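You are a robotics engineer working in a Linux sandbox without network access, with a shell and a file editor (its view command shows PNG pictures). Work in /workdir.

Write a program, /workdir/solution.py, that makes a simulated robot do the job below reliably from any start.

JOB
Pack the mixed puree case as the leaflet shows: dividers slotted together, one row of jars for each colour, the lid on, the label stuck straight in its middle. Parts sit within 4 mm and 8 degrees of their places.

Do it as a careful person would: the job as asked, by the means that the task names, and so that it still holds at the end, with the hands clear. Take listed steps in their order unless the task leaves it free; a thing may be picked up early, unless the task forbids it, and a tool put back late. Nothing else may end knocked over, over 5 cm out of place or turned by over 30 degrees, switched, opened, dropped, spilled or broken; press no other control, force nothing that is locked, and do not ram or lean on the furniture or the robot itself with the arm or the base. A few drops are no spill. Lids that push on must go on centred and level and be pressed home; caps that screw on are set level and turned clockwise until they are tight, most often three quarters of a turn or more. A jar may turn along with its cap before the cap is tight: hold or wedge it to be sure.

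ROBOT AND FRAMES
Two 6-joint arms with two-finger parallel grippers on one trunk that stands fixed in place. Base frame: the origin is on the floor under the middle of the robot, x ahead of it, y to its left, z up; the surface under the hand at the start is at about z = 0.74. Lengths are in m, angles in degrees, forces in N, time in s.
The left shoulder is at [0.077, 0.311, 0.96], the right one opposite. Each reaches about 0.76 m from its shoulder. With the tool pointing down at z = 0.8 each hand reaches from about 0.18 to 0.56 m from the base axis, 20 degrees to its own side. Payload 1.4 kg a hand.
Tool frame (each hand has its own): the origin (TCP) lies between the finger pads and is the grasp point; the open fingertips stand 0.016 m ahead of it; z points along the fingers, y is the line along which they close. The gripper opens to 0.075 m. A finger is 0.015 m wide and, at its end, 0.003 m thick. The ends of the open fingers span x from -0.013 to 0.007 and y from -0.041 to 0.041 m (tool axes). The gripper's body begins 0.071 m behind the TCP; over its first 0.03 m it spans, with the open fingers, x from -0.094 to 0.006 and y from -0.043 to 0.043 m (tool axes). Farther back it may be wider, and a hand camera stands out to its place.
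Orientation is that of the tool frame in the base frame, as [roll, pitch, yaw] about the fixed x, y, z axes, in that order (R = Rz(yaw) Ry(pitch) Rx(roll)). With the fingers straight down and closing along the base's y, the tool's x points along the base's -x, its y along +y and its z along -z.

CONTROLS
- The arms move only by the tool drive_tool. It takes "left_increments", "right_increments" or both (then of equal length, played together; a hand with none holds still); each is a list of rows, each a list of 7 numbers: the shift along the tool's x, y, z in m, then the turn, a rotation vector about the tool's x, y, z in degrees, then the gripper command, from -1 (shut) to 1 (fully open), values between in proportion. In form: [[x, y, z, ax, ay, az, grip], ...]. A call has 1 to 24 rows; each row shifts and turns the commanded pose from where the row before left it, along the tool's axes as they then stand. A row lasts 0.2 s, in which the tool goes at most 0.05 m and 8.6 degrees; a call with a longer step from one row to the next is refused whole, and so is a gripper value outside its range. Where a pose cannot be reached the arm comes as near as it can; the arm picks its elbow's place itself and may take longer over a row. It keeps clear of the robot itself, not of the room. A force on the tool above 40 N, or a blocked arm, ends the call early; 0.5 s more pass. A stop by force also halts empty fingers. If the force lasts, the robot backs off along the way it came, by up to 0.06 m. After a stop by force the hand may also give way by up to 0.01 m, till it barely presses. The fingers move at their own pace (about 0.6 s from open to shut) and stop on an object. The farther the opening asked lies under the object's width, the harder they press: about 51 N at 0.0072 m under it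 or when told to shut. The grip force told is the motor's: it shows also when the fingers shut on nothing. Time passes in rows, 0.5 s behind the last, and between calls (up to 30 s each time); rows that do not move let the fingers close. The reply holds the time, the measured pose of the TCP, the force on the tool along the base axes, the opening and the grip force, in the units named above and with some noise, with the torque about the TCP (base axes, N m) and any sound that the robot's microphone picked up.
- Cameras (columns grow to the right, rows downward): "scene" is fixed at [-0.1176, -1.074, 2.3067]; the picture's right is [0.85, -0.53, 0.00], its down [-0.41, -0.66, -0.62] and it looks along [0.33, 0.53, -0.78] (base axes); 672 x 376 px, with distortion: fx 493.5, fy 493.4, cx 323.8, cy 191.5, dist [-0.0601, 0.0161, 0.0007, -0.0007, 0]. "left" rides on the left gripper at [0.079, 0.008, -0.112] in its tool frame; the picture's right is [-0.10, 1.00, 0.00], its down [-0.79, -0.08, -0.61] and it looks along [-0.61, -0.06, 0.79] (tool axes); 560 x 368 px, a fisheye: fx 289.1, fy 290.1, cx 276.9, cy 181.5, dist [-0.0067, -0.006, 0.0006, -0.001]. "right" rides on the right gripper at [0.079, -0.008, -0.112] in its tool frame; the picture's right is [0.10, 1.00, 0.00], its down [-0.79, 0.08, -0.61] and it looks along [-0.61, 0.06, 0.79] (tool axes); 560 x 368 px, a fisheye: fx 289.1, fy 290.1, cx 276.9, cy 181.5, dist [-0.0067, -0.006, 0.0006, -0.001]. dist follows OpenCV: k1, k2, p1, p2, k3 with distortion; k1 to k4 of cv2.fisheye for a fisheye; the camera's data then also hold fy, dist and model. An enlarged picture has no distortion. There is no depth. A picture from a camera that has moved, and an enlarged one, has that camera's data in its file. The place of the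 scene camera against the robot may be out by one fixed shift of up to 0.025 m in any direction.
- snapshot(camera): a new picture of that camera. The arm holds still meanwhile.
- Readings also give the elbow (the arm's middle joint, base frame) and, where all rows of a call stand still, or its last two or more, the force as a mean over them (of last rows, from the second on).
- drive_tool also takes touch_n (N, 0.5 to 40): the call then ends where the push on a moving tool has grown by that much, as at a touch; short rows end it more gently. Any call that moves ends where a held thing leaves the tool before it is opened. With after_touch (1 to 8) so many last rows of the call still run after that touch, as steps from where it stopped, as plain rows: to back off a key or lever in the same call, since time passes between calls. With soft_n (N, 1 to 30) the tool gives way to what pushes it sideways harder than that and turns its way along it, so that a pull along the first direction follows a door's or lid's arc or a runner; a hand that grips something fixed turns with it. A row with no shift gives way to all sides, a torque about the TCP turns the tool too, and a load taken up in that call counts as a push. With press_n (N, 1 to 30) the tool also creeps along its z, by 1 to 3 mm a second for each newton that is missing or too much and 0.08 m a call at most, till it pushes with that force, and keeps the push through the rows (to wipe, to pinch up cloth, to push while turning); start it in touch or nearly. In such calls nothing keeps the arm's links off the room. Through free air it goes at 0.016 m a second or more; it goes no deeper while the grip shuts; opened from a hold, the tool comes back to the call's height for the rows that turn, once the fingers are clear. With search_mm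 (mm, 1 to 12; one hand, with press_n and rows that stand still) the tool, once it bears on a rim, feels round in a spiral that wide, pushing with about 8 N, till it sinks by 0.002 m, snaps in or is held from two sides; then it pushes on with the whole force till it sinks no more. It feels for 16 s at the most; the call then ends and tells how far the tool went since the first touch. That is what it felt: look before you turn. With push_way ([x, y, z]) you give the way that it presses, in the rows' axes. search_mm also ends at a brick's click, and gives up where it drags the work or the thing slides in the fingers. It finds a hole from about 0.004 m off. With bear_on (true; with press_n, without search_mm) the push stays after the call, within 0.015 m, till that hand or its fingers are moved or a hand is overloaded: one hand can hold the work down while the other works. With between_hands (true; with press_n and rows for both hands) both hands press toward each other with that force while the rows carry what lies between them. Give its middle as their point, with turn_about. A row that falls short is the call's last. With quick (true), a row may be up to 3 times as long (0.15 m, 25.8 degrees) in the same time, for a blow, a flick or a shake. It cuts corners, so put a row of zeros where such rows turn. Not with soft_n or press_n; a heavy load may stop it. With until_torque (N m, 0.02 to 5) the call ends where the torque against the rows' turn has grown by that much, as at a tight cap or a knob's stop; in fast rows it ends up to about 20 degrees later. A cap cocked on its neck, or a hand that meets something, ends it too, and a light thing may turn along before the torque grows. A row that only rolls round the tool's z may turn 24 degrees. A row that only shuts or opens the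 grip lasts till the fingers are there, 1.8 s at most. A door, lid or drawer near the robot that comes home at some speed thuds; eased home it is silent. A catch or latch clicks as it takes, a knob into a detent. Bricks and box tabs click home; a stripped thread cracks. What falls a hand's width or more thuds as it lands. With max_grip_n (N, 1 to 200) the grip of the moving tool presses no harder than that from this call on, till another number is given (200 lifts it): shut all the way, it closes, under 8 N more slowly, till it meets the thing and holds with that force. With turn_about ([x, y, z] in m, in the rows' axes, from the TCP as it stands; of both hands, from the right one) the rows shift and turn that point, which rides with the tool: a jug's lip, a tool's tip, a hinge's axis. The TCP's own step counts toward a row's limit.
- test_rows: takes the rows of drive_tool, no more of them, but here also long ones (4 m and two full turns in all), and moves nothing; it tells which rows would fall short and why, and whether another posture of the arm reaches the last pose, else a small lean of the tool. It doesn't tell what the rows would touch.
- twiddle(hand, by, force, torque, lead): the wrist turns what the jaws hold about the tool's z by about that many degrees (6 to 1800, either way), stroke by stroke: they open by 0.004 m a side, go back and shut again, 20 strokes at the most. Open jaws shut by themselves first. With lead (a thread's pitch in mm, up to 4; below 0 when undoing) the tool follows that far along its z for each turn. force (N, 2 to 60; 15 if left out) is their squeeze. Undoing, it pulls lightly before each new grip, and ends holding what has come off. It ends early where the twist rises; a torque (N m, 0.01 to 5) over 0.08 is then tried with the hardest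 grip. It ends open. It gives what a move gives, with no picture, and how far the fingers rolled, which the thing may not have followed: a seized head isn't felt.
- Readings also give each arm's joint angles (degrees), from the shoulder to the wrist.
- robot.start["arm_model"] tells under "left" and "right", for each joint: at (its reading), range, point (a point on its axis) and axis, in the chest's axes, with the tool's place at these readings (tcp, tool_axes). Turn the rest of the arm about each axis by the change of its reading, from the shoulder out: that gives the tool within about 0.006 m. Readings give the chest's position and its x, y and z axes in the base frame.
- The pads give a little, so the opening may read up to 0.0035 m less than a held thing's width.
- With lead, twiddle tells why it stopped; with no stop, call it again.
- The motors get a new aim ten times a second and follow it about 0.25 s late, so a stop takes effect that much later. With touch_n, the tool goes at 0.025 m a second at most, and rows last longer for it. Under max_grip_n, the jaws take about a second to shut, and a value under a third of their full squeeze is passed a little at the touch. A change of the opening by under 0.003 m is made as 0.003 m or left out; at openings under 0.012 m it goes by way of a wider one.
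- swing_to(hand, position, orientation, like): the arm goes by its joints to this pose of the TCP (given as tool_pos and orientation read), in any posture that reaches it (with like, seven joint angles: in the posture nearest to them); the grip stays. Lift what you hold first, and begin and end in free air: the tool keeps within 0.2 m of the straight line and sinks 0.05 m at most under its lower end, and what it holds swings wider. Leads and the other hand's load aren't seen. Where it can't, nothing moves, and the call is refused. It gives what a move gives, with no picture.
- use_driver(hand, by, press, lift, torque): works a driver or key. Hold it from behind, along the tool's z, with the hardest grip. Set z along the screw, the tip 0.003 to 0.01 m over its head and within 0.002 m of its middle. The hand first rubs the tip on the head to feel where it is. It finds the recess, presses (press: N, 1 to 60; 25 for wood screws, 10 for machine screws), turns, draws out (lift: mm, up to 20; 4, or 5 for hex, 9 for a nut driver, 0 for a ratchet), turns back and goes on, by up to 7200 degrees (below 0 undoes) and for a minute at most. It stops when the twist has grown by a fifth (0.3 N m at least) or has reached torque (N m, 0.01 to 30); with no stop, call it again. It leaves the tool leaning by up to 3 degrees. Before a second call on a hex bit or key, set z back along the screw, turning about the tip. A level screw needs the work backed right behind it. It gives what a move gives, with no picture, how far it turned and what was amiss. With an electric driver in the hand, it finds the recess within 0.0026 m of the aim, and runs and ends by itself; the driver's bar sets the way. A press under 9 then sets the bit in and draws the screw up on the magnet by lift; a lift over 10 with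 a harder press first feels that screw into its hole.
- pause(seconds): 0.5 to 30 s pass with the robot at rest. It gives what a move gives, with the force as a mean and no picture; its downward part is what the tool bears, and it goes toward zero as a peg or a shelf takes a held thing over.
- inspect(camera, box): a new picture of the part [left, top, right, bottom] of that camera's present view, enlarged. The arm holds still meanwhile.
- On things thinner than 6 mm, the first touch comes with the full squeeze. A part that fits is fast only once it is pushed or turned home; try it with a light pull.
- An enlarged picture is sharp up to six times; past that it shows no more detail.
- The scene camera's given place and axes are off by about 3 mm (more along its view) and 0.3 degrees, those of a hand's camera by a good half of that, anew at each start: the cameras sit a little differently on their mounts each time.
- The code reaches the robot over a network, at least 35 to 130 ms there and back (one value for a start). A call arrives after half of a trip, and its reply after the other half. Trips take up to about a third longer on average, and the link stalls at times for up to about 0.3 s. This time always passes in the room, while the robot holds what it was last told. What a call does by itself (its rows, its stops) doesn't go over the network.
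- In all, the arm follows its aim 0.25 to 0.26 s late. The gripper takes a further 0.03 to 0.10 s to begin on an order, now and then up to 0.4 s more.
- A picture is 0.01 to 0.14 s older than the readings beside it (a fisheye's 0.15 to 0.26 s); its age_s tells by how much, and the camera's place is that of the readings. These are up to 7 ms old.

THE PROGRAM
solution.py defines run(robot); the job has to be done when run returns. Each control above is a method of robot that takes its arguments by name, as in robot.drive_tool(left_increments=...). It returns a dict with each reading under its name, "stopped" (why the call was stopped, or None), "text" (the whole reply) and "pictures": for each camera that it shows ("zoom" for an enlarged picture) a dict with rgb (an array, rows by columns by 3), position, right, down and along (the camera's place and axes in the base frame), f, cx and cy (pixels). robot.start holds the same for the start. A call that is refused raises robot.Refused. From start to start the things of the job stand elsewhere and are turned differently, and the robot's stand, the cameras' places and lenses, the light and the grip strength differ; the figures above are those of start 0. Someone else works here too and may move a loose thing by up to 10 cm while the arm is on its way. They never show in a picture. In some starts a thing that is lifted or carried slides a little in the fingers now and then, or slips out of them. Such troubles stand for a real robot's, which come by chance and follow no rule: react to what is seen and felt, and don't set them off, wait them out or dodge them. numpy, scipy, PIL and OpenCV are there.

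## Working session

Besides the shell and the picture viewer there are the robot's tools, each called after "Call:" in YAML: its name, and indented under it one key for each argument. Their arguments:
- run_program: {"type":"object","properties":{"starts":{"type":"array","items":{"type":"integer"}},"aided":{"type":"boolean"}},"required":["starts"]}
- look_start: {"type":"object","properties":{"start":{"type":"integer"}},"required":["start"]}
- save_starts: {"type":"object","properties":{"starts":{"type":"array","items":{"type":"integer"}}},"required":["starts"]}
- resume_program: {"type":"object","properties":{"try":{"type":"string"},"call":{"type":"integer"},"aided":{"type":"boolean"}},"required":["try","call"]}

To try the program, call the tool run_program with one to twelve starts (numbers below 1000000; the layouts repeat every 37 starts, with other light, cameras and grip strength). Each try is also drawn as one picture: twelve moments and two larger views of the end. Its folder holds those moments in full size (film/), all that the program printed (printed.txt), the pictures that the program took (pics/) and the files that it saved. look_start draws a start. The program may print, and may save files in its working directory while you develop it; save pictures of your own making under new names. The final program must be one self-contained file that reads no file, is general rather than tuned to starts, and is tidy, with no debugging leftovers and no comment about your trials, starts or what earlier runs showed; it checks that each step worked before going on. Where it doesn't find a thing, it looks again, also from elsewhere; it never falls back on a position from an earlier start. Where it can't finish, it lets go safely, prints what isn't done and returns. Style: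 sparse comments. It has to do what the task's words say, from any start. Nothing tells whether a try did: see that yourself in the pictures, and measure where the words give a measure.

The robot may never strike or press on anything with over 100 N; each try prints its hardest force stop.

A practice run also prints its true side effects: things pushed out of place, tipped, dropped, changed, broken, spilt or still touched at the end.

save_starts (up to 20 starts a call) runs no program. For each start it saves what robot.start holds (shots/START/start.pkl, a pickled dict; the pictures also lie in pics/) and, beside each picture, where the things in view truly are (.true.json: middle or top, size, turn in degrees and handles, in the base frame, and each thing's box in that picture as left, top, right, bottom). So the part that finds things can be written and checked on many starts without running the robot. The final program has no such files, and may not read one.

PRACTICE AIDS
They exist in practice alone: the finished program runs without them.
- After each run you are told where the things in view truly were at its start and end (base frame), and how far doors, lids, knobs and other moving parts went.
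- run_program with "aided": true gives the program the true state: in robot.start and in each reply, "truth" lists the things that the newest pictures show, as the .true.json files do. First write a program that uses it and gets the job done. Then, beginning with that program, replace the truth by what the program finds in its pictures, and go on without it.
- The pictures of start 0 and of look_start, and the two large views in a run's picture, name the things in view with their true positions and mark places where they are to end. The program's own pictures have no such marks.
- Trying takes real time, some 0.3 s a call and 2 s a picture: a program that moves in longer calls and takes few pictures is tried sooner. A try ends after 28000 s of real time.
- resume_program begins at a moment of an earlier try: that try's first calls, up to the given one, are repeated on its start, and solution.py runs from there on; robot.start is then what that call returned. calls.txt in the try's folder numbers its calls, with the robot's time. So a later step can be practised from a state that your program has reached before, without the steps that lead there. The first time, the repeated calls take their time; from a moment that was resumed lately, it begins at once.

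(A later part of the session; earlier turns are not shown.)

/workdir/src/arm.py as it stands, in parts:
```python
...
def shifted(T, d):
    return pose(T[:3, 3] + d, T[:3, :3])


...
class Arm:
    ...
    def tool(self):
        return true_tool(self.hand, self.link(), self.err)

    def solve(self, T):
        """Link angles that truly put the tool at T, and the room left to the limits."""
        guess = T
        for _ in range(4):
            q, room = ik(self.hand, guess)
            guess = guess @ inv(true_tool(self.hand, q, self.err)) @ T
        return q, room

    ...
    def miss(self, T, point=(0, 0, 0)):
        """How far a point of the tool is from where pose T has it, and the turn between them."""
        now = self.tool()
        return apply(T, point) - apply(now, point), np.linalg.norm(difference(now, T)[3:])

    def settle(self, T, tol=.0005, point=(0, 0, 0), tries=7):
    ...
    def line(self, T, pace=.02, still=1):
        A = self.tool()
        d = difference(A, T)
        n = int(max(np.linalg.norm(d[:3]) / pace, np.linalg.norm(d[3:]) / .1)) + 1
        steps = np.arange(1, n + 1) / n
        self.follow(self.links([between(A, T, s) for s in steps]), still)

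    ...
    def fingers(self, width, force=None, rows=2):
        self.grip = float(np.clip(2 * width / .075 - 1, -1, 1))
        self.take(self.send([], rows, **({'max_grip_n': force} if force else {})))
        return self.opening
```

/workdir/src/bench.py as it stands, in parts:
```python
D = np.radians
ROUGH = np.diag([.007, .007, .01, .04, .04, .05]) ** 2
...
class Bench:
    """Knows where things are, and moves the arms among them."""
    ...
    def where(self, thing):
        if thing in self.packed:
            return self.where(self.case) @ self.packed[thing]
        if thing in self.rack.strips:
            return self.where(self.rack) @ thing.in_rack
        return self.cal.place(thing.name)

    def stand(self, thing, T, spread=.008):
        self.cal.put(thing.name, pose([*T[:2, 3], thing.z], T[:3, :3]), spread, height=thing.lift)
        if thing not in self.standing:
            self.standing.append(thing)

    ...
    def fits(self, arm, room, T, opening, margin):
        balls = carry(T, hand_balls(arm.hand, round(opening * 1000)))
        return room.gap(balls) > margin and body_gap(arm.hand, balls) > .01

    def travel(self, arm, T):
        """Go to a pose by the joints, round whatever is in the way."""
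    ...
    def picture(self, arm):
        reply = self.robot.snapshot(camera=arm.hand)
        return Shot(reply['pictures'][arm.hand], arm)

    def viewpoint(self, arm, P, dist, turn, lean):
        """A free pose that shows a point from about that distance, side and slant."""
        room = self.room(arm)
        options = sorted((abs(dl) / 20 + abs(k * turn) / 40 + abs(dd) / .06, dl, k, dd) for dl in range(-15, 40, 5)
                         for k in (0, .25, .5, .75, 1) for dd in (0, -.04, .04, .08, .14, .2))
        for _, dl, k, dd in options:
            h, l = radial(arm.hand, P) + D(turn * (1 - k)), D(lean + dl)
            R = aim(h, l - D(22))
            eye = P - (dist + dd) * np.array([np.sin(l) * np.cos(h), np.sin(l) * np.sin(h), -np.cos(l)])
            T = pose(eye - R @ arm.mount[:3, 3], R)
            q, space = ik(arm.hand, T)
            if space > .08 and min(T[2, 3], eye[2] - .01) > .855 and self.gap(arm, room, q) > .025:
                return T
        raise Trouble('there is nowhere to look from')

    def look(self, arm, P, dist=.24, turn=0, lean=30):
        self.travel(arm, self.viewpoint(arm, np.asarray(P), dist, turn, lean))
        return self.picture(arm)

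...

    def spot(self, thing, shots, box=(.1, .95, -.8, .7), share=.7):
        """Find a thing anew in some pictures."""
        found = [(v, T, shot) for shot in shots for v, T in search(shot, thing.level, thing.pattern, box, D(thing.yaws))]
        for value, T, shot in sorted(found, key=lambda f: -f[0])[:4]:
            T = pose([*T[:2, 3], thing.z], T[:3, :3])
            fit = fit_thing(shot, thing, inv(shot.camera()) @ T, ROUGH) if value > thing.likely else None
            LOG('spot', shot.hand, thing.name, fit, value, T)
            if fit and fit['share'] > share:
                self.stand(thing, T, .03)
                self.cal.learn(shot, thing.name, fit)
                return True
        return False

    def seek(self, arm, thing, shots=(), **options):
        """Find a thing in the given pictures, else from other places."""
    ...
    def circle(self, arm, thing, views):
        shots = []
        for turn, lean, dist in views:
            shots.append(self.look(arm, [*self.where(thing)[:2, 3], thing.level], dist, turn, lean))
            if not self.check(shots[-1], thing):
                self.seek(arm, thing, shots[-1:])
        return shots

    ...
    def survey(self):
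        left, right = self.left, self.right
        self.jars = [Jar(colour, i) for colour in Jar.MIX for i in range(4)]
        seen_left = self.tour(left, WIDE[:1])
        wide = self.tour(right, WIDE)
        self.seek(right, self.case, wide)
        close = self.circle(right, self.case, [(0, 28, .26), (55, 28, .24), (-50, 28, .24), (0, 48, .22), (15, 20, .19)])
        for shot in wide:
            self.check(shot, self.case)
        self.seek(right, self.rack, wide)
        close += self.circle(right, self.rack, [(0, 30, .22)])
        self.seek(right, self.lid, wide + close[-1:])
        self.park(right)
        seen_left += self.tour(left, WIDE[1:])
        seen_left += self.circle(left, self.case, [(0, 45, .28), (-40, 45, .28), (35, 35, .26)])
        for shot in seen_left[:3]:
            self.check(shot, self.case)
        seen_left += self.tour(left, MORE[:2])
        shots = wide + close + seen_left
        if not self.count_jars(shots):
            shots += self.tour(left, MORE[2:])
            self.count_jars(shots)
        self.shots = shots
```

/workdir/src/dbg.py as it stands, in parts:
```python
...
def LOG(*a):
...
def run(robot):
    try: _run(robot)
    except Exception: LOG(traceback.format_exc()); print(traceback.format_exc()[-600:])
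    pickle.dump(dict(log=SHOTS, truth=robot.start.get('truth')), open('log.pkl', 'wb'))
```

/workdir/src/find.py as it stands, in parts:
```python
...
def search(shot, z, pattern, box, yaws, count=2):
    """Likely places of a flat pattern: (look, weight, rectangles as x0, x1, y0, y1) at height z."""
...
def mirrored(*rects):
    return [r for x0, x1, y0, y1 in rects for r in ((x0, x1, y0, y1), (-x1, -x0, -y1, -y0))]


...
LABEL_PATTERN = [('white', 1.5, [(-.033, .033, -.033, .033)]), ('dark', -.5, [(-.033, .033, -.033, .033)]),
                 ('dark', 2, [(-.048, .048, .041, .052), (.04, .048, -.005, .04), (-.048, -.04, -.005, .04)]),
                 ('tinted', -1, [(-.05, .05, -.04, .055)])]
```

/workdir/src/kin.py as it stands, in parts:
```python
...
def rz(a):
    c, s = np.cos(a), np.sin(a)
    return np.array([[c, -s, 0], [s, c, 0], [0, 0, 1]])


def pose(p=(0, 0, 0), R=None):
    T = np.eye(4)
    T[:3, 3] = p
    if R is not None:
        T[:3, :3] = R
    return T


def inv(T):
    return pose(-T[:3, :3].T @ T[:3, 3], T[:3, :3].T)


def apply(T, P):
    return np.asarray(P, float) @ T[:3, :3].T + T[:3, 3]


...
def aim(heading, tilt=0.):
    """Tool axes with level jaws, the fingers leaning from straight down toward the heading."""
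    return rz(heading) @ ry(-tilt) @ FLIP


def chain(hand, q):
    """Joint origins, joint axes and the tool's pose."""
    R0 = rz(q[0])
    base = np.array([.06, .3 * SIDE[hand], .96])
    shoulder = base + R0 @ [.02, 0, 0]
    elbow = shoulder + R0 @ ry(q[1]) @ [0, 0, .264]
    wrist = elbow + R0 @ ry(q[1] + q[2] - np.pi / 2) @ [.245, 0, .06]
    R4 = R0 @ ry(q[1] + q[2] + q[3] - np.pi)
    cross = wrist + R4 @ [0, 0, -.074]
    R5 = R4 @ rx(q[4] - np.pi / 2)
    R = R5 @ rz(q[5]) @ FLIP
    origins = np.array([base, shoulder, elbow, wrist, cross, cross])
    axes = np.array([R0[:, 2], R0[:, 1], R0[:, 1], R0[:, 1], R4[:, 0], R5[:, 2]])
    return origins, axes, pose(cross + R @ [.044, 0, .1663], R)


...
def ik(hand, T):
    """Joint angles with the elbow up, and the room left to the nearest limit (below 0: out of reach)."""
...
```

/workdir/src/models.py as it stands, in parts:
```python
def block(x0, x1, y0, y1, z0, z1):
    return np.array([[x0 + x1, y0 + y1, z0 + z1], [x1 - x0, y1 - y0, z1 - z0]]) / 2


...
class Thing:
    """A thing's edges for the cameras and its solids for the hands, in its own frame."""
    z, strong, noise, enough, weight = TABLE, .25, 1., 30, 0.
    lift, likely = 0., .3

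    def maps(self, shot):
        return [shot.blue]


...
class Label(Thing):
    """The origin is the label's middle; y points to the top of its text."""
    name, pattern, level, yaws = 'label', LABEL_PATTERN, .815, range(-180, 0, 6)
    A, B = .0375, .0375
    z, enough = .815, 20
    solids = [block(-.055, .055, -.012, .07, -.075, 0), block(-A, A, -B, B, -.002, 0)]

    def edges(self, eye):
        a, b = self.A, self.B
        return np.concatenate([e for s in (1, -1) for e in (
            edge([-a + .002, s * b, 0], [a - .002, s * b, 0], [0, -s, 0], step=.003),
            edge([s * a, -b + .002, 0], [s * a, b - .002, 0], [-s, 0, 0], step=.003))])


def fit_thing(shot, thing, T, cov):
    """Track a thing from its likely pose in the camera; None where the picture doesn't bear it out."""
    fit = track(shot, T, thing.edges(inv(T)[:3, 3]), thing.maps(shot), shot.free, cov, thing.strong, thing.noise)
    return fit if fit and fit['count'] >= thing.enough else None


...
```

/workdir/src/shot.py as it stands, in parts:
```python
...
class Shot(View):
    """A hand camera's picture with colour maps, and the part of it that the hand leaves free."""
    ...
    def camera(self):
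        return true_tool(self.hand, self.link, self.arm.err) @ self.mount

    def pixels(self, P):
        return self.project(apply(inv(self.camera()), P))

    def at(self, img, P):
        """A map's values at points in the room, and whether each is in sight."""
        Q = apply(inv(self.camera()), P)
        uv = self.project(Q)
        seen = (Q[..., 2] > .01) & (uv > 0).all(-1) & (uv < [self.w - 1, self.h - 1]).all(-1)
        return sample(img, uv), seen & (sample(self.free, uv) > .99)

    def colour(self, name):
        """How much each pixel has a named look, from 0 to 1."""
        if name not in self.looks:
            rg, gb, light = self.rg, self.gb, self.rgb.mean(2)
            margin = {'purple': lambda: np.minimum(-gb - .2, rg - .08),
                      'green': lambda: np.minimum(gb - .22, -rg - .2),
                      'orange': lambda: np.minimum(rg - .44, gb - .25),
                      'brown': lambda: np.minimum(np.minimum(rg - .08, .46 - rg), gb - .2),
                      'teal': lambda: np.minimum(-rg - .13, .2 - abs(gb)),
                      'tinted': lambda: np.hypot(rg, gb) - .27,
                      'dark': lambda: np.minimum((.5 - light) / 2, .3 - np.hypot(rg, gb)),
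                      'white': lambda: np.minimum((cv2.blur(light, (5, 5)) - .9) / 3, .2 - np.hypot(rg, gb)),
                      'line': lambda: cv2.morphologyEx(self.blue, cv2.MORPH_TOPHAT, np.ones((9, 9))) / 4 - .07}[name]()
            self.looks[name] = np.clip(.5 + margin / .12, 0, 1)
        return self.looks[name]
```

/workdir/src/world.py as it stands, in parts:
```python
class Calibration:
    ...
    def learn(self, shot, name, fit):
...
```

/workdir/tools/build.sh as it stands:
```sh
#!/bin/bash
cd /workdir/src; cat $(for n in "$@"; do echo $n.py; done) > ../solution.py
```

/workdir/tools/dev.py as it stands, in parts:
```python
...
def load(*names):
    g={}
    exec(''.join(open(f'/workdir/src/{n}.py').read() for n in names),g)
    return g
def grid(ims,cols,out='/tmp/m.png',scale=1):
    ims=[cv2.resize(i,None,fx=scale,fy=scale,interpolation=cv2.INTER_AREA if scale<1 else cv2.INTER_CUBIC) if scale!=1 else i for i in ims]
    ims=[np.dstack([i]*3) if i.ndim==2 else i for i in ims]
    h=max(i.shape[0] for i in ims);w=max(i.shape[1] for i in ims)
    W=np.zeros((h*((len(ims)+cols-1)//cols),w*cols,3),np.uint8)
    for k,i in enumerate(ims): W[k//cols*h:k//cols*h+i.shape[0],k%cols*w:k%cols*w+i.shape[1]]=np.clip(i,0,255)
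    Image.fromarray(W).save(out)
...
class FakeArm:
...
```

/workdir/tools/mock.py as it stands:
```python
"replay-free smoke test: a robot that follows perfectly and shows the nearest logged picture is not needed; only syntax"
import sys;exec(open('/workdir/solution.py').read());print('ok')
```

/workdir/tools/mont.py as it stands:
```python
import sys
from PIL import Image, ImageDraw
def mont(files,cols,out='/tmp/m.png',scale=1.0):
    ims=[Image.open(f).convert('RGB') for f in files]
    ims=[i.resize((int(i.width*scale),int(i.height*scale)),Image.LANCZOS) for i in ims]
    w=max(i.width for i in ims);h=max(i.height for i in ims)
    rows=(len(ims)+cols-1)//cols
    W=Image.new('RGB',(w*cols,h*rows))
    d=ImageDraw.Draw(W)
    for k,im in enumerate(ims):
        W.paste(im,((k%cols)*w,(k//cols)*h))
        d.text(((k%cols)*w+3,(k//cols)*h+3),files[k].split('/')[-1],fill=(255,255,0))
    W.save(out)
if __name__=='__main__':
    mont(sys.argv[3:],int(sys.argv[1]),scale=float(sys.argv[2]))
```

Call:
run_program:
  starts: [0,3,13,16]
  aided: true

```text
start 0: the program ran to its end; ended at 81 s after 40 calls; force stops 0; side effects: none; picture: runs/015_start0/film.png
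truly, at the start (base frame, m): puree case middle [0.484, -0.066, 0.777], turned -89.0 degrees; long divider strip middle [0.332, -0.307, 0.772], turned -94.0 degrees; long divider strip middle [0.362, -0.308, 0.772], turned -94.0 degrees; short divider strip middle [0.391, -0.31, 0.773], turned -94.0 degrees; short divider strip middle [0.421, -0.312, 0.773], turned -94.0 degrees; short divider strip middle [0.451, -0.314, 0.773], turned -94.0 degrees; puree jar middle [0.385, 0.372, 0.774], turned 77.0 degrees; puree jar middle [0.639, 0.192, 0.774], turned -55.0 degrees; puree jar middle [0.348, 0.119, 0.774], turned -125.0 degrees; puree jar middle [0.454, 0.104, 0.774], turned -73.0 degrees; puree jar middle [0.472, 0.402, 0.774], turned -42.0 degrees; puree jar middle [0.552, 0.262, 0.774], turned 167.0 degrees; puree jar middle [0.44, 0.272, 0.774], turned 44.0 degrees; puree jar middle [0.544, 0.172, 0.774], turned -94.0 degrees; puree jar middle [0.581, 0.363, 0.774], turned 158.0 degrees; puree jar middle [0.357, 0.259, 0.774], turned 7.0 degrees
truly, at the end (base frame, m): puree case middle [0.484, -0.066, 0.777], turned -89.0 degrees; long divider strip middle [0.332, -0.307, 0.772], turned -94.0 degrees; long divider strip middle [0.362, -0.308, 0.772], turned -94.0 degrees; short divider strip middle [0.391, -0.31, 0.773], turned -94.0 degrees; short divider strip middle [0.421, -0.312, 0.773], turned -94.0 degrees; short divider strip middle [0.451, -0.314, 0.773], turned -94.0 degrees; puree jar middle [0.385, 0.372, 0.774], turned 77.0 degrees; puree jar middle [0.639, 0.192, 0.774], turned -55.0 degrees; puree jar middle [0.348, 0.119, 0.774], turned -125.0 degrees; puree jar middle [0.454, 0.104, 0.774], turned -73.0 degrees; puree jar middle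 [0.472, 0.402, 0.774], turned -42.0 degrees; puree jar middle [0.552, 0.262, 0.774], turned 167.0 degrees; puree jar middle [0.44, 0.272, 0.774], turned 44.0 degrees; puree jar middle [0.544, 0.172, 0.774], turned -94.0 degrees; puree jar middle [0.581, 0.363, 0.774], turned 158.0 degrees; puree jar middle [0.357, 0.259, 0.774], turned 7.0 degrees
Traceback (most recent call last):
  File "solution.py", line 1168, in run
    try: _run(robot)
         ~~~~^^^^^^^
  File "solution.py", line 1136, in run
    shot = job.look(left, P, dist, turn, lean)
  File "solution.py", line 1033, in look
    self.travel(arm, self.viewpoint(arm, np.asarray(P), dist, turn, lean))
    ~~~~~~~~~~~^^^^^^^^^^^^^^^^^^^^^^^^^^^^^^^^^^^^^^^^^^^^^^^^^^^^^^^^^^^
  File "solution.py", line 980, in travel
    raise Trouble('a pose is out of reach')
<run_path>.Trouble: a pose is out of reach

start 3: the program ran to its end; ended at 102 s after 50 calls; force stops 0; side effects: none; picture: runs/015_start3/film.png
truly, at the start (base frame, m): puree case middle [0.563, -0.067, 0.777], turned -2.0 degrees; long divider strip middle [0.34, -0.339, 0.772], turned -96.0 degrees; long divider strip middle [0.369, -0.343, 0.772], turned -96.0 degrees; short divider strip middle [0.399, -0.346, 0.773], turned -96.0 degrees; short divider strip middle [0.429, -0.35, 0.773], turned -96.0 degrees; short divider strip middle [0.459, -0.353, 0.773], turned -96.0 degrees; puree jar middle [0.552, 0.255, 0.774], turned -74.0 degrees; puree jar middle [0.528, 0.348, 0.774], turned 146.0 degrees; puree jar middle [0.365, -0.15, 0.774], turned 87.0 degrees; puree jar middle [0.44, 0.12, 0.774], turned -116.0 degrees; puree jar middle [0.477, 0.255, 0.774], turned -97.0 degrees; puree jar middle [0.628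, 0.085, 0.774], turned 175.0 degrees; puree jar middle [0.528, 0.099, 0.774], turned 21.0 degrees; puree jar middle [0.417, 0.501, 0.774], turned 139.0 degrees; puree jar middle [0.626, 0.173, 0.774], turned -121.0 degrees; puree jar middle [0.353, 0.219, 0.774], turned -79.0 degrees
truly, at the end (base frame, m): puree case middle [0.563, -0.067, 0.777], turned -2.0 degrees; long divider strip middle [0.34, -0.339, 0.772], turned -96.0 degrees; long divider strip middle [0.369, -0.343, 0.772], turned -96.0 degrees; short divider strip middle [0.399, -0.346, 0.773], turned -96.0 degrees; short divider strip middle [0.429, -0.35, 0.773], turned -96.0 degrees; short divider strip middle [0.459, -0.353, 0.773], turned -96.0 degrees; puree jar middle [0.552, 0.255, 0.774], turned -74.0 degrees; puree jar middle [0.528, 0.348, 0.774], turned 146.0 degrees; puree jar middle [0.365, -0.15, 0.774], turned 87.0 degrees; puree jar middle [0.44, 0.12, 0.774], turned -116.0 degrees; puree jar middle [0.477, 0.255, 0.774], turned -97.0 degrees; puree jar middle [0.628, 0.085, 0.774], turned 175.0 degrees; puree jar middle [0.528, 0.099, 0.774], turned 21.0 degrees; puree jar middle [0.417, 0.501, 0.774], turned 139.0 degrees; puree jar middle [0.626, 0.173, 0.774], turned -121.0 degrees; puree jar middle [0.353, 0.219, 0.774], turned -79.0 degrees

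start 13: the program ran to its end; ended at 89 s after 42 calls; force stops 0; side effects: none; picture: runs/015_start13/film.png
truly, at the start (base frame, m): puree case middle [0.584, -0.188, 0.777], turned -97.0 degrees; long divider strip middle [0.394, -0.468, 0.772], turned -86.0 degrees; long divider strip middle [0.424, -0.466, 0.772], turned -86.0 degrees; short divider strip middle [0.454, -0.464, 0.773], turned -86.0 degrees; short divider strip middle [0.484, -0.461, 0.773], turned -86.0 degrees; short divider strip middle [0.514, -0.459, 0.773], turned -86.0 degrees; puree jar middle [0.541, 0.273, 0.774], turned 27.0 degrees; puree jar middle [0.428, 0.363, 0.774], turned -132.0 degrees; puree jar middle [0.511, 0.099, 0.774], turned 173.0 degrees; puree jar middle [0.409, -0.258, 0.774], turned -125.0 degrees; puree jar middle [0.429, 0.235, 0.774], turned 24.0 degrees; puree jar middle [0.639, 0.189, 0.774], turned 114.0 degrees; puree jar middle [0.416, 0.15, 0.774], turned 80.0 degrees; puree jar middle [0.404, -0.03, 0.774], turned 144.0 degrees; puree jar middle [0.746, 0.341, 0.774], turned 53.0 degrees; puree jar middle [0.594, 0.075, 0.774], turned -173.0 degrees
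truly, at the end (base frame, m): puree case middle [0.584, -0.188, 0.777], turned -97.0 degrees; long divider strip middle [0.394, -0.468, 0.772], turned -86.0 degrees; long divider strip middle [0.424, -0.466, 0.772], turned -86.0 degrees; short divider strip middle [0.454, -0.464, 0.773], turned -86.0 degrees; short divider strip middle [0.484, -0.461, 0.773], turned -86.0 degrees; short divider strip middle [0.514, -0.459, 0.773], turned -86.0 degrees; puree jar middle [0.541, 0.273, 0.774], turned 27.0 degrees; puree jar middle [0.428, 0.363, 0.774], turned -132.0 degrees; puree jar middle [0.511, 0.099, 0.774], turned 173.0 degrees; puree jar middle [0.409, -0.258, 0.774], turned -125.0 degrees; puree jar middle [0.429, 0.235, 0.774], turned 24.0 degrees; puree jar middle [0.639, 0.189, 0.774], turned 114.0 degrees; puree jar middle [0.416, 0.15, 0.774], turned 80.0 degrees; puree jar middle [0.404, -0.03, 0.774], turned 144.0 degrees; puree jar middle [0.746, 0.341, 0.774], turned 53.0 degrees; puree jar middle [0.594, 0.075, 0.774], turned -173.0 degrees
Traceback (most recent call last):
  File "solution.py", line 1168, in run
    try: _run(robot)
         ~~~~^^^^^^^
  File "solution.py", line 1136, in run
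    shot = job.look(left, P, dist, turn, lean)
  File "solution.py", line 1033, in look
    self.travel(arm, self.viewpoint(arm, np.asarray(P), dist, turn, lean))
    ~~~~~~~~~~~^^^^^^^^^^^^^^^^^^^^^^^^^^^^^^^^^^^^^^^^^^^^^^^^^^^^^^^^^^^
  File "solution.py", line 980, in travel
    raise Trouble('a pose is out of reach')
<run_path>.Trouble: a pose is out of reach

start 16: the program ran to its end; ended at 34 s after 19 calls; force stops 0; side effects: none; picture: runs/015_start16/film.png
truly, at the start (base frame, m): puree case middle [0.499, -0.128, 0.777], turned -86.0 degrees; long divider strip middle [0.339, -0.388, 0.772], turned -92.0 degrees; long divider strip middle [0.369, -0.389, 0.772], turned -92.0 degrees; short divider strip middle [0.399, -0.39, 0.773], turned -92.0 degrees; short divider strip middle [0.429, -0.391, 0.773], turned -92.0 degrees; short divider strip middle [0.459, -0.392, 0.773], turned -92.0 degrees; puree jar middle [0.552, 0.279, 0.774], turned -173.0 degrees; puree jar middle [0.65, 0.036, 0.774], turned 43.0 degrees; puree jar middle [0.35, 0.153, 0.774], turned 67.0 degrees; puree jar middle [0.35, -0.061, 0.774], turned 29.0 degrees; puree jar middle [0.452, 0.412, 0.774], turned -61.0 degrees; puree jar middle [0.556, 0.149, 0.774], turned 161.0 degrees; puree jar middle [0.391, 0.254, 0.774], turned 145.0 degrees; puree jar middle [0.659, -0.096, 0.774], turned 154.0 degrees; puree jar middle [0.58, 0.418, 0.774], turned 10.0 degrees; puree jar middle [0.432, 0.1, 0.774], turned -78.0 degrees
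truly, at the end (base frame, m): puree case middle [0.499, -0.128, 0.777], turned -86.0 degrees; long divider strip middle [0.339, -0.388, 0.772], turned -92.0 degrees; long divider strip middle [0.369, -0.389, 0.772], turned -92.0 degrees; short divider strip middle [0.399, -0.39, 0.773], turned -92.0 degrees; short divider strip middle [0.429, -0.391, 0.773], turned -92.0 degrees; short divider strip middle [0.459, -0.392, 0.773], turned -92.0 degrees; puree jar middle [0.552, 0.279, 0.774], turned -173.0 degrees; puree jar middle [0.65, 0.036, 0.774], turned 43.0 degrees; puree jar middle [0.35, 0.153, 0.774], turned 67.0 degrees; puree jar middle [0.35, -0.061, 0.774], turned 29.0 degrees; puree jar middle [0.452, 0.412, 0.774], turned -61.0 degrees; puree jar middle [0.556, 0.149, 0.774], turned 161.0 degrees; puree jar middle [0.391, 0.254, 0.774], turned 145.0 degrees; puree jar middle [0.659, -0.096, 0.774], turned 154.0 degrees; puree jar middle [0.58, 0.418, 0.774], turned 10.0 degrees; puree jar middle [0.432, 0.1, 0.774], turned -78.0 degrees
.24), (-50, 28, .24), (0, 48, .22), (15, 20, .19)])
  File "solution.py", line 1079, in circle
    shots.append(self.look(arm, [*self.where(thing)[:2, 3], thing.level], dist, turn, lean))
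                 ~~~~~~~~~^^^^^^^^^^^^^^^^^^^^^^^^^^^^^^^^^^^^^^^^^^^^^^^^^^^^^^^^^^^^^^^^^
  File "solution.py", line 1033, in look
    self.travel(arm, self.viewpoint(arm, np.asarray(P), dist, turn, lean))
    ~~~~~~~~~~~^^^^^^^^^^^^^^^^^^^^^^^^^^^^^^^^^^^^^^^^^^^^^^^^^^^^^^^^^^^
  File "solution.py", line 980, in travel
    raise Trouble('a pose is out of reach')
<run_path>.Trouble: a pose is out of reach
```

```bash
cd /workdir && sed -i 's/        q, space = ik(arm.hand, T)\n//' src/bench.py && python3 - <<'EOF'
def sub(f,a,b):
    s=open(f).read();assert a in s,(f,a);open(f,'w').write(s.replace(a,b,1))
sub('src/bench.py',"            q, space = ik(arm.hand, T)\n","            q, space = arm.solve(T)\n")
sub('src/dbg.py',"print(traceback.format_exc()[-600:])","print(traceback.format_exc().splitlines()[-1][:150])")
EOF
grep -h label runs/015_start*/log.txt; cat > tools/t_label.py <<'EOF'
from dev import *
g=load('kin','view','track','shot','arm','world','find','models','room');globals().update(g)
def logged(path):
    L=pickle.load(open(path,'rb'));out=[]
    for e in L['log']:
        a=FakeArm(e['hand'],e['mount']);a.opening=e['opening'];a.q=e['link'];a.err=e['err']
        s=Shot(e['pic'],a);s.e=e;out.append(s)
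    return out
def top(s,c,z,half=.08,res=.0004):
    x,y=np.meshgrid(np.arange(half,-half,-res),np.arange(half,-half,-res),indexing='ij')
    P=np.stack([x+c[0],y+c[1],0*x+z],-1);v,seen=s.at(s.raw.astype(np.float32),P);return v*(.3+.7*seen[...,None])
if __name__=='__main__':
    ims=[]
    import re
    for st in (3,0,13):
        S=logged(f'/workdir/runs/015_start{st}/log.pkl')
        c=[float(v) for v in re.search(r'label \S+ \((\S+) (\S+)',open(f'/workdir/runs/015_start{st}/log.txt').read()).groups()]
        print(st,len(S),c)
        ims+=[top(s,c,.815,.08,.0006) for s in S[-4:]]
    grid(ims,4)
EOF
cd tools && python3 t_label.py
```

```text
#17 label 0.7066 (0.6810 0.2880 0.7400|[   0.    0. -180.]) 7
#17 label 0.6855 (0.6810 0.2880 0.7400|[   0.    0. -180.]) 5
#17 label 0.5881 (0.7080 0.1770 0.7400|[ 0.  0. -6.]) 5
#17 label 0.5287 (0.6750 0.2940 0.7400|[ 0.  0. -6.]) 6
#17 label 0.671 (0.7500 0.1980 0.7400|[ 0.  0. -6.]) 6
#17 label 0.6515 (0.7350 0.0450 0.7400|[ 0.  0. -6.]) 5
#17 label 0.6068 (0.7830 0.0600 0.7400|[ 0.  0. -6.]) 5
#17 label 0.5727 (0.6780 0.0840 0.7400|[ 0.  0. -6.]) 2
#17 label 0.7642 (0.6840 0.2760 0.7400|[   0.    0. -180.]) 7
#17 label 0.7395 (0.6810 0.2730 0.7400|[   0.    0. -180.]) 5
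#17 label 0.5889 (0.6720 0.2850 0.7400|[ 0.  0. -6.]) 6
#17 label 0.5543 (0.9150 0.4920 0.7400|[   0.    0. -180.]) 2
3 22 [0.684, 0.276]
0 17 [0.681, 0.288]
13 18 [0.75, 0.198]
```

View /tmp/m.png

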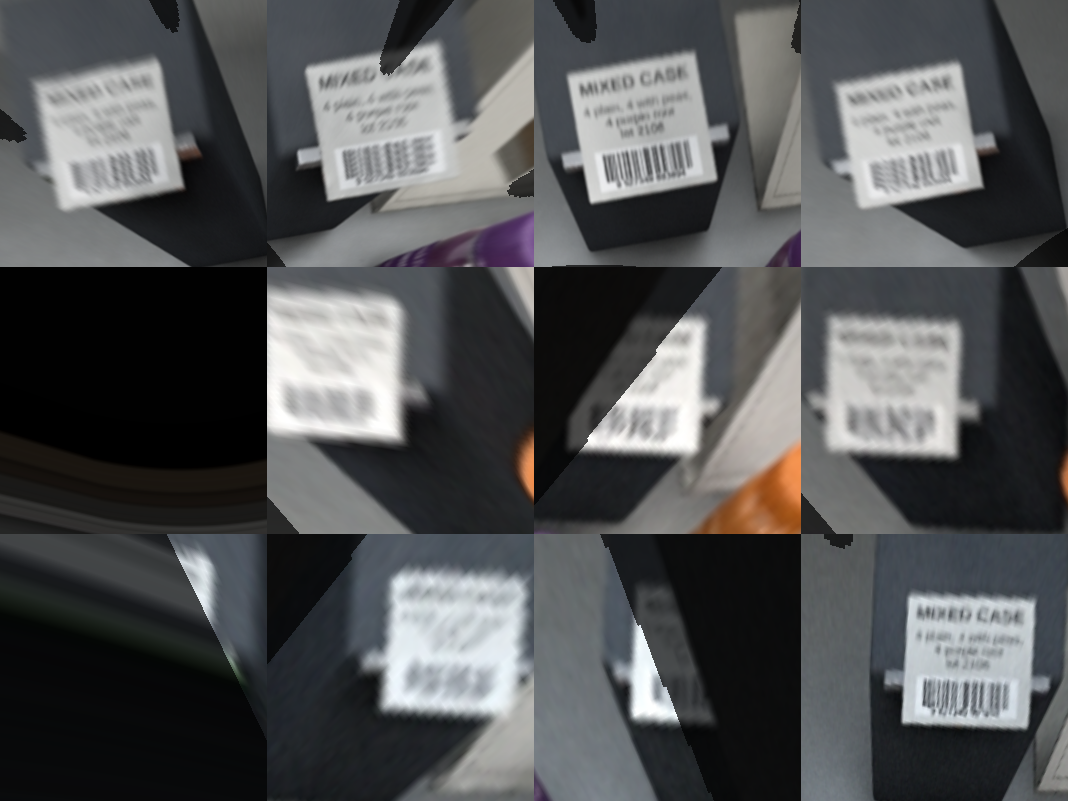

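```bash
cd /workdir/tools && cat > t_label2.py <<'EOF'
from t_label import *
lab=Label();lab.strong=.4
for st,c,yaw,ks in ((3,(.684,.276),-80,range(15,22)),(13,(.75,.198),-92,range(15,18)),(0,(.681,.288),-90,range(14,17))):
    S=logged(f'/workdir/runs/015_start{st}/log.pkl')
    rays=[]
    for k in ks:
        s=S[k];C=s.camera()
        f=fit_thing(s,lab,inv(C)@pose([*c,.815],rz(np.radians(yaw))),np.diag([.012,.012,.015,.03,.03,.08])**2)
        if f and f['share']>.7:
            W=C@f['T'];d=W[:3,3]-C[:3,3];rays.append((C[:3,3],d));print(st,k,f['count'],f['seen'].sum(),W[:3,3],Rot.from_matrix(W[:3,:3]).as_euler('xyz',degrees=True))
    if len(rays)>1:
        A=np.concatenate([np.c_[np.eye(3),-d] for o,d in rays]);b=np.concatenate([o for o,d in rays])
        x=np.linalg.lstsq(A,b,rcond=None)[0];print('centre',x[:3],'half',x[3]*.0375*1000,'res',(A@x-b)*1000)
EOF
python3 t_label2.py
```

```text
3 15 57 57 [0.681 0.298 0.818] [  0.855  -1.46  -79.822]
3 16 92 92 [0.672 0.284 0.821] [  1.069  -0.581 -80.208]
3 17 88 92 [0.682 0.293 0.817] [  0.277  -0.143 -80.009]
3 18 92 92 [0.68  0.288 0.816] [  0.585  -0.212 -79.722]
3 19 67 86 [0.682 0.294 0.82 ] [  0.387  -0.355 -80.039]
3 20 88 92 [0.681 0.291 0.819] [  0.423  -0.085 -79.827]
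3 21 89 92 [0.681 0.29  0.816] [  0.249   0.021 -79.659]
centre [0.684 0.291 0.815] half 38.388659545415514 res [-4.18  -0.313  3.038  4.047  2.495 -0.349 -0.636 -1.361  0.806  1.457  0.264  0.291 -0.511 -0.179 -3.16  -0.594  0.441 -1.692  0.418 -1.348  1.066]
13 15 91 92 [0.739 0.189 0.831] [  1.494   0.051 -93.165]
13 16 28 28 [0.756 0.182 0.814] [ -0.151  -0.015 -92.739]
13 17 92 92 [0.75  0.179 0.817] [  0.515  -0.217 -92.973]
centre [0.754 0.182 0.817] half 38.10408835032745 res [ 8.706 -1.977 -9.704 -9.047 -2.053  7.363  0.341  4.03   2.342]
0 14 92 92 [0.667 0.297 0.831] [  1.1     0.439 -92.464]
0 15 45 50 [0.691 0.303 0.813] [  0.456   0.229 -92.181]
0 16 92 92 [0.672 0.301 0.827] [  0.889   0.13  -92.594]
centre [0.679 0.301 0.822] half 37.72039542712832 res [  9.317   2.282  -7.67  -13.742  -0.461  10.873   4.425  -1.821  -3.202]
```

```bash
cd /workdir && python3 - <<'EOF'
def sub(f,a,b):
    s=open(f).read();assert a in s,(f,a);open(f,'w').write(s.replace(a,b,1))
sub('src/models.py',"""LABEL_PATTERN, .815, range(-180, 0, 6)
    A, B = .0375, .0375
    z, enough = .815, 20
    solids = [block(-.055, .055, -.012, .07, -.075, 0), block(-A, A, -B, B, -.002, 0)]
""","""LABEL_PATTERN, .815, range(-126, -50, 6)
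    A, B = .038, .038
    z, lift, enough, strong, noise = .815, .002, 40, .4, 2.
    solids = [block(-.052, .052, -.012, .085, -.075, 0), block(-A, A, -B, B, -.001, 0)]
""")
s=open('src/find.py').read();i=s.index('LABEL_PATTERN')
open('src/find.py','w').write(s[:i]+"""LABEL_PATTERN = [('white', 1.5, [(-.033, .033, -.033, .033)]), ('dark', -.5, [(-.033, .033, -.005, .033)]),
                 ('white', -1.5, mirrored((-.045, .045, .043, .053), (.043, .05, -.045, .045))),
                 ('dark', 1, [(-.045, .045, .044, .07)]), ('tinted', -1, [(-.045, .045, -.04, .07)])]
""")
EOF
cd tools && cat > t_label3.py <<'EOF'
from t_label import *
lab=Label();ROUGH = np.diag([.007, .007, .01, .04, .04, .05]) ** 2
for path in sorted(glob.glob('/workdir/runs/015_start*/log.pkl'))[:-1]+['/workdir/runs/011_start14/log.pkl']:
    S=[s for s in logged(path) if s.hand=='left'][:8]
    found=sorted([(v,T,k) for k,s in enumerate(S) for v,T in search(s,.815,LABEL_PATTERN,(.3,.95,0,.7),np.radians(lab.yaws))],key=lambda f:-f[0])
    print(path[14:26],end=' ')
    for v,T,k in found[:6]:
        f=fit_thing(S[k],lab,inv(S[k].camera())@pose([*T[:2,3],.815],T[:3,:3]),ROUGH)
        print('%.2f k%d (%.2f %.2f) %s |'%(v,k,T[0,3],T[1,3],f and '%d/%d'%(f['count'],f['seen'].sum())),end=' ')
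    print()
EOF
python3 t_label3.py
```

```text
015_start0/l 0.63 k6 (0.58 0.32) None | 0.63 k1 (0.65 0.31) 73/92 | 0.59 k5 (0.58 0.31) None | 0.55 k7 (0.69 0.30) None | 0.52 k7 (0.58 0.31) None | 0.49 k1 (0.54 0.30) None | 
015_start13/ 0.56 k7 (0.51 0.66) None | 0.54 k2 (0.67 0.07) None | 0.52 k6 (0.66 0.16) None | 0.52 k6 (0.63 0.28) None | 0.50 k2 (0.57 0.12) None | 0.49 k1 (0.61 0.13) None | 
015_start16/ 0.50 k0 (0.64 0.10) None | 0.48 k0 (0.60 0.14) None | 
011_start14/ 0.69 k2 (0.45 0.41) None | 0.66 k5 (0.47 0.28) None | 0.60 k6 (0.49 0.40) None | 0.58 k1 (0.57 0.36) 71/73 | 0.56 k2 (0.45 0.31) None | 0.52 k0 (0.43 0.43) None | 
```

```bash
cd /workdir && python3 - <<'EOF'
def sub(f,a,b):
    s=open(f).read();assert a in s,(f,a);open(f,'w').write(s.replace(a,b,1))
sub('src/shot.py',"""                      'dark': lambda: np.minimum((.5 - light) / 2, .3 - np.hypot(rg, gb)),
                      'white': lambda: np.minimum((cv2.blur(light, (5, 5)) - .9) / 3, .2 - np.hypot(rg, gb)),
""","""                      'white': lambda: np.log(self.rgb.min(2) + .08) / 16,
""")
sub('src/shot.py',"rg, gb, light = self.rg, self.gb, self.rgb.mean(2)","rg, gb = self.rg, self.gb")
s=open('src/find.py').read();i=s.index('LABEL_PATTERN')
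open('src/find.py','w').write(s[:i]+"""LABEL_PATTERN = [('white', 1, [(-.035, .035, -.035, .035)]),
                 ('white', -1, mirrored((-.045, .045, .042, .052), (.042, .049, -.045, .045)))]
""")
EOF
cd tools && python3 t_label3.py
```

```text
015_start0/l 0.59 k1 (0.65 0.31) 73/92 | 0.48 k7 (0.69 0.31) 92/92 | 0.38 k5 (0.70 0.32) 85/92 | 0.35 k6 (0.69 0.30) 48/51 | 0.32 k5 (0.63 0.12) None | 0.28 k6 (0.57 0.33) None | 
015_start13/ 0.44 k6 (0.76 0.17) 91/92 | 0.30 k0 (0.35 0.32) None | 0.30 k7 (0.46 0.28) None | 0.29 k2 (0.67 0.07) None | 0.28 k5 (0.77 0.04) None | 0.27 k0 (0.49 0.21) None | 
015_start16/ 0.27 k0 (0.39 0.04) 50/79 | 0.23 k0 (0.43 0.18) None | 
011_start14/ 0.53 k1 (0.57 0.37) 71/73 | 0.52 k2 (0.56 0.39) 92/92 | 0.43 k6 (0.59 0.35) 65/66 | 0.36 k0 (0.55 0.39) 52/52 | 0.35 k5 (0.60 0.35) None | 0.28 k2 (0.46 0.42) None | 
```

```bash
cd /workdir && python3 - <<'EOF'
def sub(f,a,b):
    s=open(f).read();assert a in s,(f,a);open(f,'w').write(s.replace(a,b,1))
sub('src/models.py',"    lift, likely = 0., .3\n","    lift, likely, near, share = 0., .3, 1., .7\n")
sub('src/models.py',"    z, lift, enough, strong, noise = .815, .002, 40, .4, 2.\n","    z, lift, enough, strong, noise, near, share = .815, .002, 40, .4, 2., .28, .8\n")
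sub('src/bench.py',"box=(.1, .95, -.8, .7), share=.7):","box=(.1, .95, -.8, .7)):")
sub('src/bench.py',"""            if fit and fit['share'] > share:
                self.stand(thing, T, .03)
                self.cal.learn(shot, thing.name, fit)
""","""            if fit and fit['share'] > thing.share:
                self.stand(thing, T, .03)
                if np.linalg.norm(fit['T'][:3, 3]) < thing.near:
                    self.cal.learn(shot, thing.name, fit)
""")
sub('src/bench.py',"""        shots = wide + close + seen_left
""","""        self.seek(left, self.label, seen_left)
        seen_left += self.circle(left, self.label, [(0, 35, .18)])
        shots = wide + close + seen_left
""")
sub('src/kin.py',"def chain(",'''def pinch(heading, dip, roll):
    """Tool axes with one finger above the other, pointing along the heading and down by the dip."""
    return aim(heading, np.pi / 2 - dip) @ rz(roll)


def chain(''')
EOF
cat > src/x2.py <<'EOF'

TIP = pose([-.001, 0, .016])


def zoom(robot, shot, P, w=168):
    u, v = shot.pixels(P)
    h = w * 368 // 560
    u, v = int(np.clip(u - w / 2, 0, 560 - w)), int(np.clip(v - h / 2, 0, 368 - h))
    robot.inspect(camera=shot.hand, box=[u, v, u + w, v + h])


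def run(robot):
    job = Bench(robot)
    left, right, label = job.left, job.right, job.label
    job.survey()
    job.circle(left, label, [(-35, 35, .18), (35, 45, .18)])
    W = job.where(label)
    LOG('label', W)
    room = job.room(left, [label])
    plans = []
    for dip in range(5, 40, 5):
        for roll in (90, -90):
            G = pose([0, -label.B + .012, 0], pinch(np.pi / 2, D(dip), D(roll))) @ inv(TIP)
            poses = [W @ shifted(G, d) for d in ([0, 0, 0], [0, -.04, .01], [0, -.08, .04])]
            if min(left.solve(T)[1] for T in poses) > .03 and all(job.fits(left, room, T, .02, .004) for T in poses):
                plans.append((dip, roll, G))
    LOG([p[:2] for p in plans])
    G = plans[0][2]
    left.fingers(.02)
    job.standing.remove(label)
    job.travel(left, W @ shifted(G, [0, -.05, .03]))
    left.line(W @ shifted(G, [0, -.025, 0]), .01)
    job.picture(left)
    left.line(W @ G, .005)
    LOG('at', left.miss(W @ G)[0] * 1e3, left.settle(W @ G, .0012))
    zoom(robot, job.picture(left), W[:3, 3])
    LOG('width', left.fingers(0, 30, 4))
    zoom(robot, job.picture(left), W[:3, 3])
    for d in ([0, -.015, .003], [0, -.04, .01], [0, -.08, .04]):
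        left.line(W @ shifted(G, d), .005)
        LOG('pull', left.miss(W @ shifted(G, d))[0] * 1e3, left.opening)
        zoom(robot, job.picture(left), apply(left.tool(), [0, 0, .04]), 200)
    C = job.where(job.case)
    P = np.array([C[0, 3] - .05, .05, .9])
    job.travel(left, pose(P, pinch(D(-30), D(30), D(plans[0][1]))))
    zoom(robot, job.picture(left), apply(left.tool(), [0, 0, .04]), 200)
    s = job.look(right, apply(left.tool(), [0, 0, .04]), .25, 0, 65)
    zoom(robot, s, apply(left.tool(), [0, 0, .04]), 200)
    left.fingers(.03, rows=4)
    zoom(robot, s, apply(left.tool(), [0, 0, .04]), 200)
EOF
tools/build.sh kin view track shot arm world find models room bench x2 dbg && python3 tools/mock.py
```

```text
ok
```

Call:
run_program:
  starts: [0]
  aided: true

```text
start 0: the program ran to its end; ended at 127 s after 70 calls; force stops 0; side effects: case label is still touched; picture: runs/016_start0/film.png
truly, at the start (base frame, m): puree case middle [0.484, -0.066, 0.777], turned -89.0 degrees; long divider strip middle [0.332, -0.307, 0.772], turned -94.0 degrees; long divider strip middle [0.362, -0.308, 0.772], turned -94.0 degrees; short divider strip middle [0.391, -0.31, 0.773], turned -94.0 degrees; short divider strip middle [0.421, -0.312, 0.773], turned -94.0 degrees; short divider strip middle [0.451, -0.314, 0.773], turned -94.0 degrees; puree jar middle [0.385, 0.372, 0.774], turned 77.0 degrees; puree jar middle [0.639, 0.192, 0.774], turned -55.0 degrees; puree jar middle [0.348, 0.119, 0.774], turned -125.0 degrees; puree jar middle [0.454, 0.104, 0.774], turned -73.0 degrees; puree jar middle [0.472, 0.402, 0.774], turned -42.0 degrees; puree jar middle [0.552, 0.262, 0.774], turned 167.0 degrees; puree jar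 middle [0.44, 0.272, 0.774], turned 44.0 degrees; puree jar middle [0.544, 0.172, 0.774], turned -94.0 degrees; puree jar middle [0.581, 0.363, 0.774], turned 158.0 degrees; puree jar middle [0.357, 0.259, 0.774], turned 7.0 degrees
truly, at the end (base frame, m): puree case middle [0.485, -0.106, 0.777], turned -93.0 degrees; long divider strip middle [0.332, -0.307, 0.772], turned -94.0 degrees; long divider strip middle [0.362, -0.308, 0.772], turned -94.0 degrees; short divider strip middle [0.391, -0.31, 0.773], turned -94.0 degrees; short divider strip middle [0.421, -0.312, 0.773], turned -94.0 degrees; short divider strip middle [0.451, -0.314, 0.773], turned -94.0 degrees; puree jar middle [0.385, 0.372, 0.774], turned 77.0 degrees; puree jar middle [0.626, 0.115, 0.774], turned 20.0 degrees; puree jar middle [0.348, 0.119, 0.774], turned -125.0 degrees; puree jar middle [0.429, 0.09, 0.774], turned -90.0 degrees; puree jar middle [0.472, 0.402, 0.774], turned -42.0 degrees; puree jar middle [0.41, 0.177, 0.774], turned 30.0 degrees; puree jar middle [0.44, 0.272, 0.774], turned 44.0 degrees; puree jar middle [0.497, 0.04, 0.774], turned -8.0 degrees; puree jar middle [0.521, 0.353, 0.774], turned 126.0 degrees; puree jar middle [0.357, 0.259, 0.774], turned 7.0 degrees
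<run_path>.Trouble: there is nowhere to look from
```

```bash
cd /workdir && grep -v "check.*jar" runs/016_start0/log.txt | tail -32 | cut -c1-220; ls runs/016_start0/pics | grep png | tail -18 | tr '\n' ' '; tail -22 runs/016_start0/calls.txt | cut -c1-150
```

```text
#10 check right rack n219/220 odd1.4 d[1.8 0.3 0.1] [ 0.1 -0.  -0. ]
#10 spot right lid n190/190 odd0.3 d[-0.9  0.7  2.9] [-0.3  0.1 -0.1] 0.5337 (0.6160 -0.4130 0.7965|[ 0.  0. 80.])
#13 check left case n117/117 odd1.5 d[13.7 10.5 -8.5] [ 3.2 -1.4 -0.4]
#14 check left case n96/96 odd0.6 d[ 0.3  1.3 -0.5] [ 0.2 -0.3 -0.1]
#15 check left case n122/122 odd1.0 d[ 0.1 -1.   1.3] [-0.3 -0.2  0. ]
#15 check left case n72/72 odd1.1 d[-6.7  4.9 -1.7] [ 0.3  0.3 -0.4]
#15 check left case n78/78 odd0.8 d[ 1.   0.  -0.5] [0.1 0.1 0.1]
#15 check left case n98/98 odd1.6 d[ 1.1  2.  -4.2] [ 0.3 -0.  -0. ]
#17 spot left label n92/92 odd1.4 d[-1.4 -4.7  4.4] [ 1.4 -0.2  2.7] 0.5713 (0.6880 0.3100 0.8150|[  0.   0. -96.])
#18 check left label n89/92 odd0.9 d[ 0.4 -1.4  2.7] [0.2 0.1 3.4]
#19 check left label n88/92 odd2.1 d[-3.5  0.2 -0.4] [0.1 0.  0.2]
#20 check left label n90/92 odd2.2 d[ 2.7  1.6 -0.1] [ 0.1 -0.  -0.1]
#20 label (0.6860 0.3099 0.8154|[  0.    0.  -92.6])
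#20 [(25, 90), (25, -90), (30, 90), (30, -90), (35, 90), (35, -90)]
#21 at [-0.9 -0.1 -1.8] True
#22 width 0.0001
#23 pull [-9.3 -0.1 -0.4] 0.0001
#24 pull [4.1 1.6 6. ] 0.0001
#25 pull [14.5  1.4 30.8] 0.0001
#27 Traceback (most recent call last):
  File "solution.py", line 1208, in run
    try: _run(robot)
         ~~~~^^^^^^^
  File "solution.py", line 1176, in run
    s = job.look(right, apply(left.tool(), [0, 0, .04]), .25, 0, 65)
  File "solution.py", line 1036, in look
    self.travel(arm, self.viewpoint(arm, np.asarray(P), dist, turn, lean))
                     ~~~~~~~~~~~~~~^^^^^^^^^^^^^^^^^^^^^^^^^^^^^^^^^^^^^^
  File "solution.py", line 1033, in viewpoint
    raise Trouble('there is nowhere to look from')
<run_path>.Trouble: there is nowhere to look from

047_left.png 051_left.png 054_left.png 057_left.png 059_left.png 066_left.png 070_left.png 071_zoom.png 073_left.png 074_zoom.png 076_left.png 077_zoom.png 080_left.png 081_zoom.png 083_left.png 084_zoom.png 087_left.png 088_zoom.png 49 106.8 s drive_tool
50 108.8 s drive_tool
51 108.9 s snapshot
52 111.2 s drive_tool
53 112.5 s drive_tool
54 112.7 s snapshot
55 112.8 s inspect
56 114.8 s drive_tool
57 115.0 s snapshot
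58 115.2 s inspect
59 116.8 s drive_tool
60 117.0 s snapshot
61 117.2 s inspect
62 119.7 s drive_tool
63 119.8 s snapshot
64 120.0 s inspect
65 123.1 s drive_tool
66 123.3 s snapshot
67 123.4 s inspect
68 126.9 s drive_tool
69 127.0 s snapshot
70 127.2 s inspect
```

View /workdir/runs/016_start0/film.png

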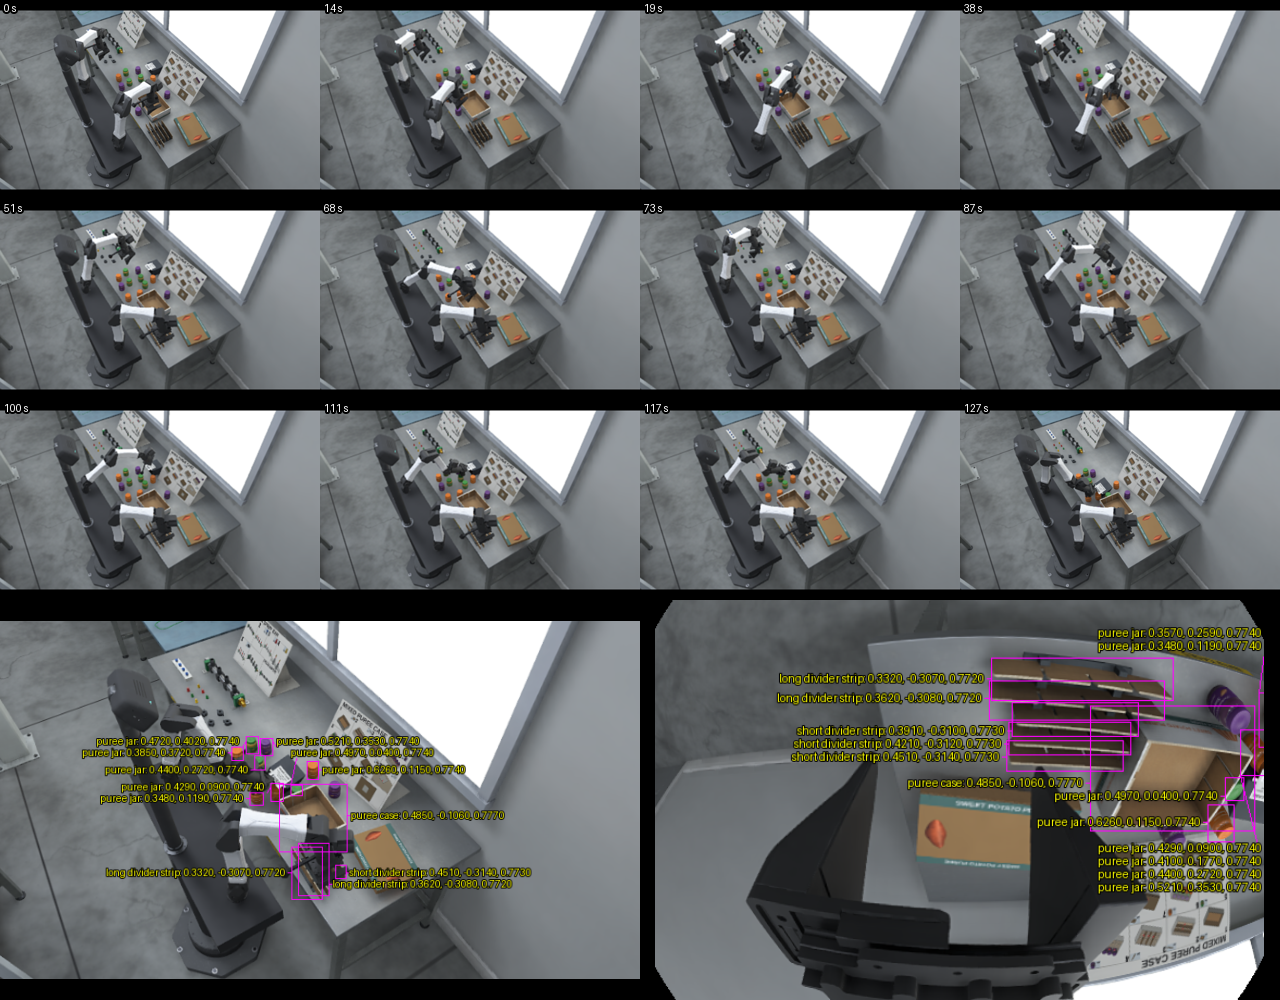

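```bash
cd /workdir && P=runs/016_start0/pics; python3 tools/mont.py 3 .65 $P/071_zoom.png $P/074_zoom.png $P/077_zoom.png $P/081_zoom.png $P/084_zoom.png $P/088_zoom.png
```

```text
(no output)
```

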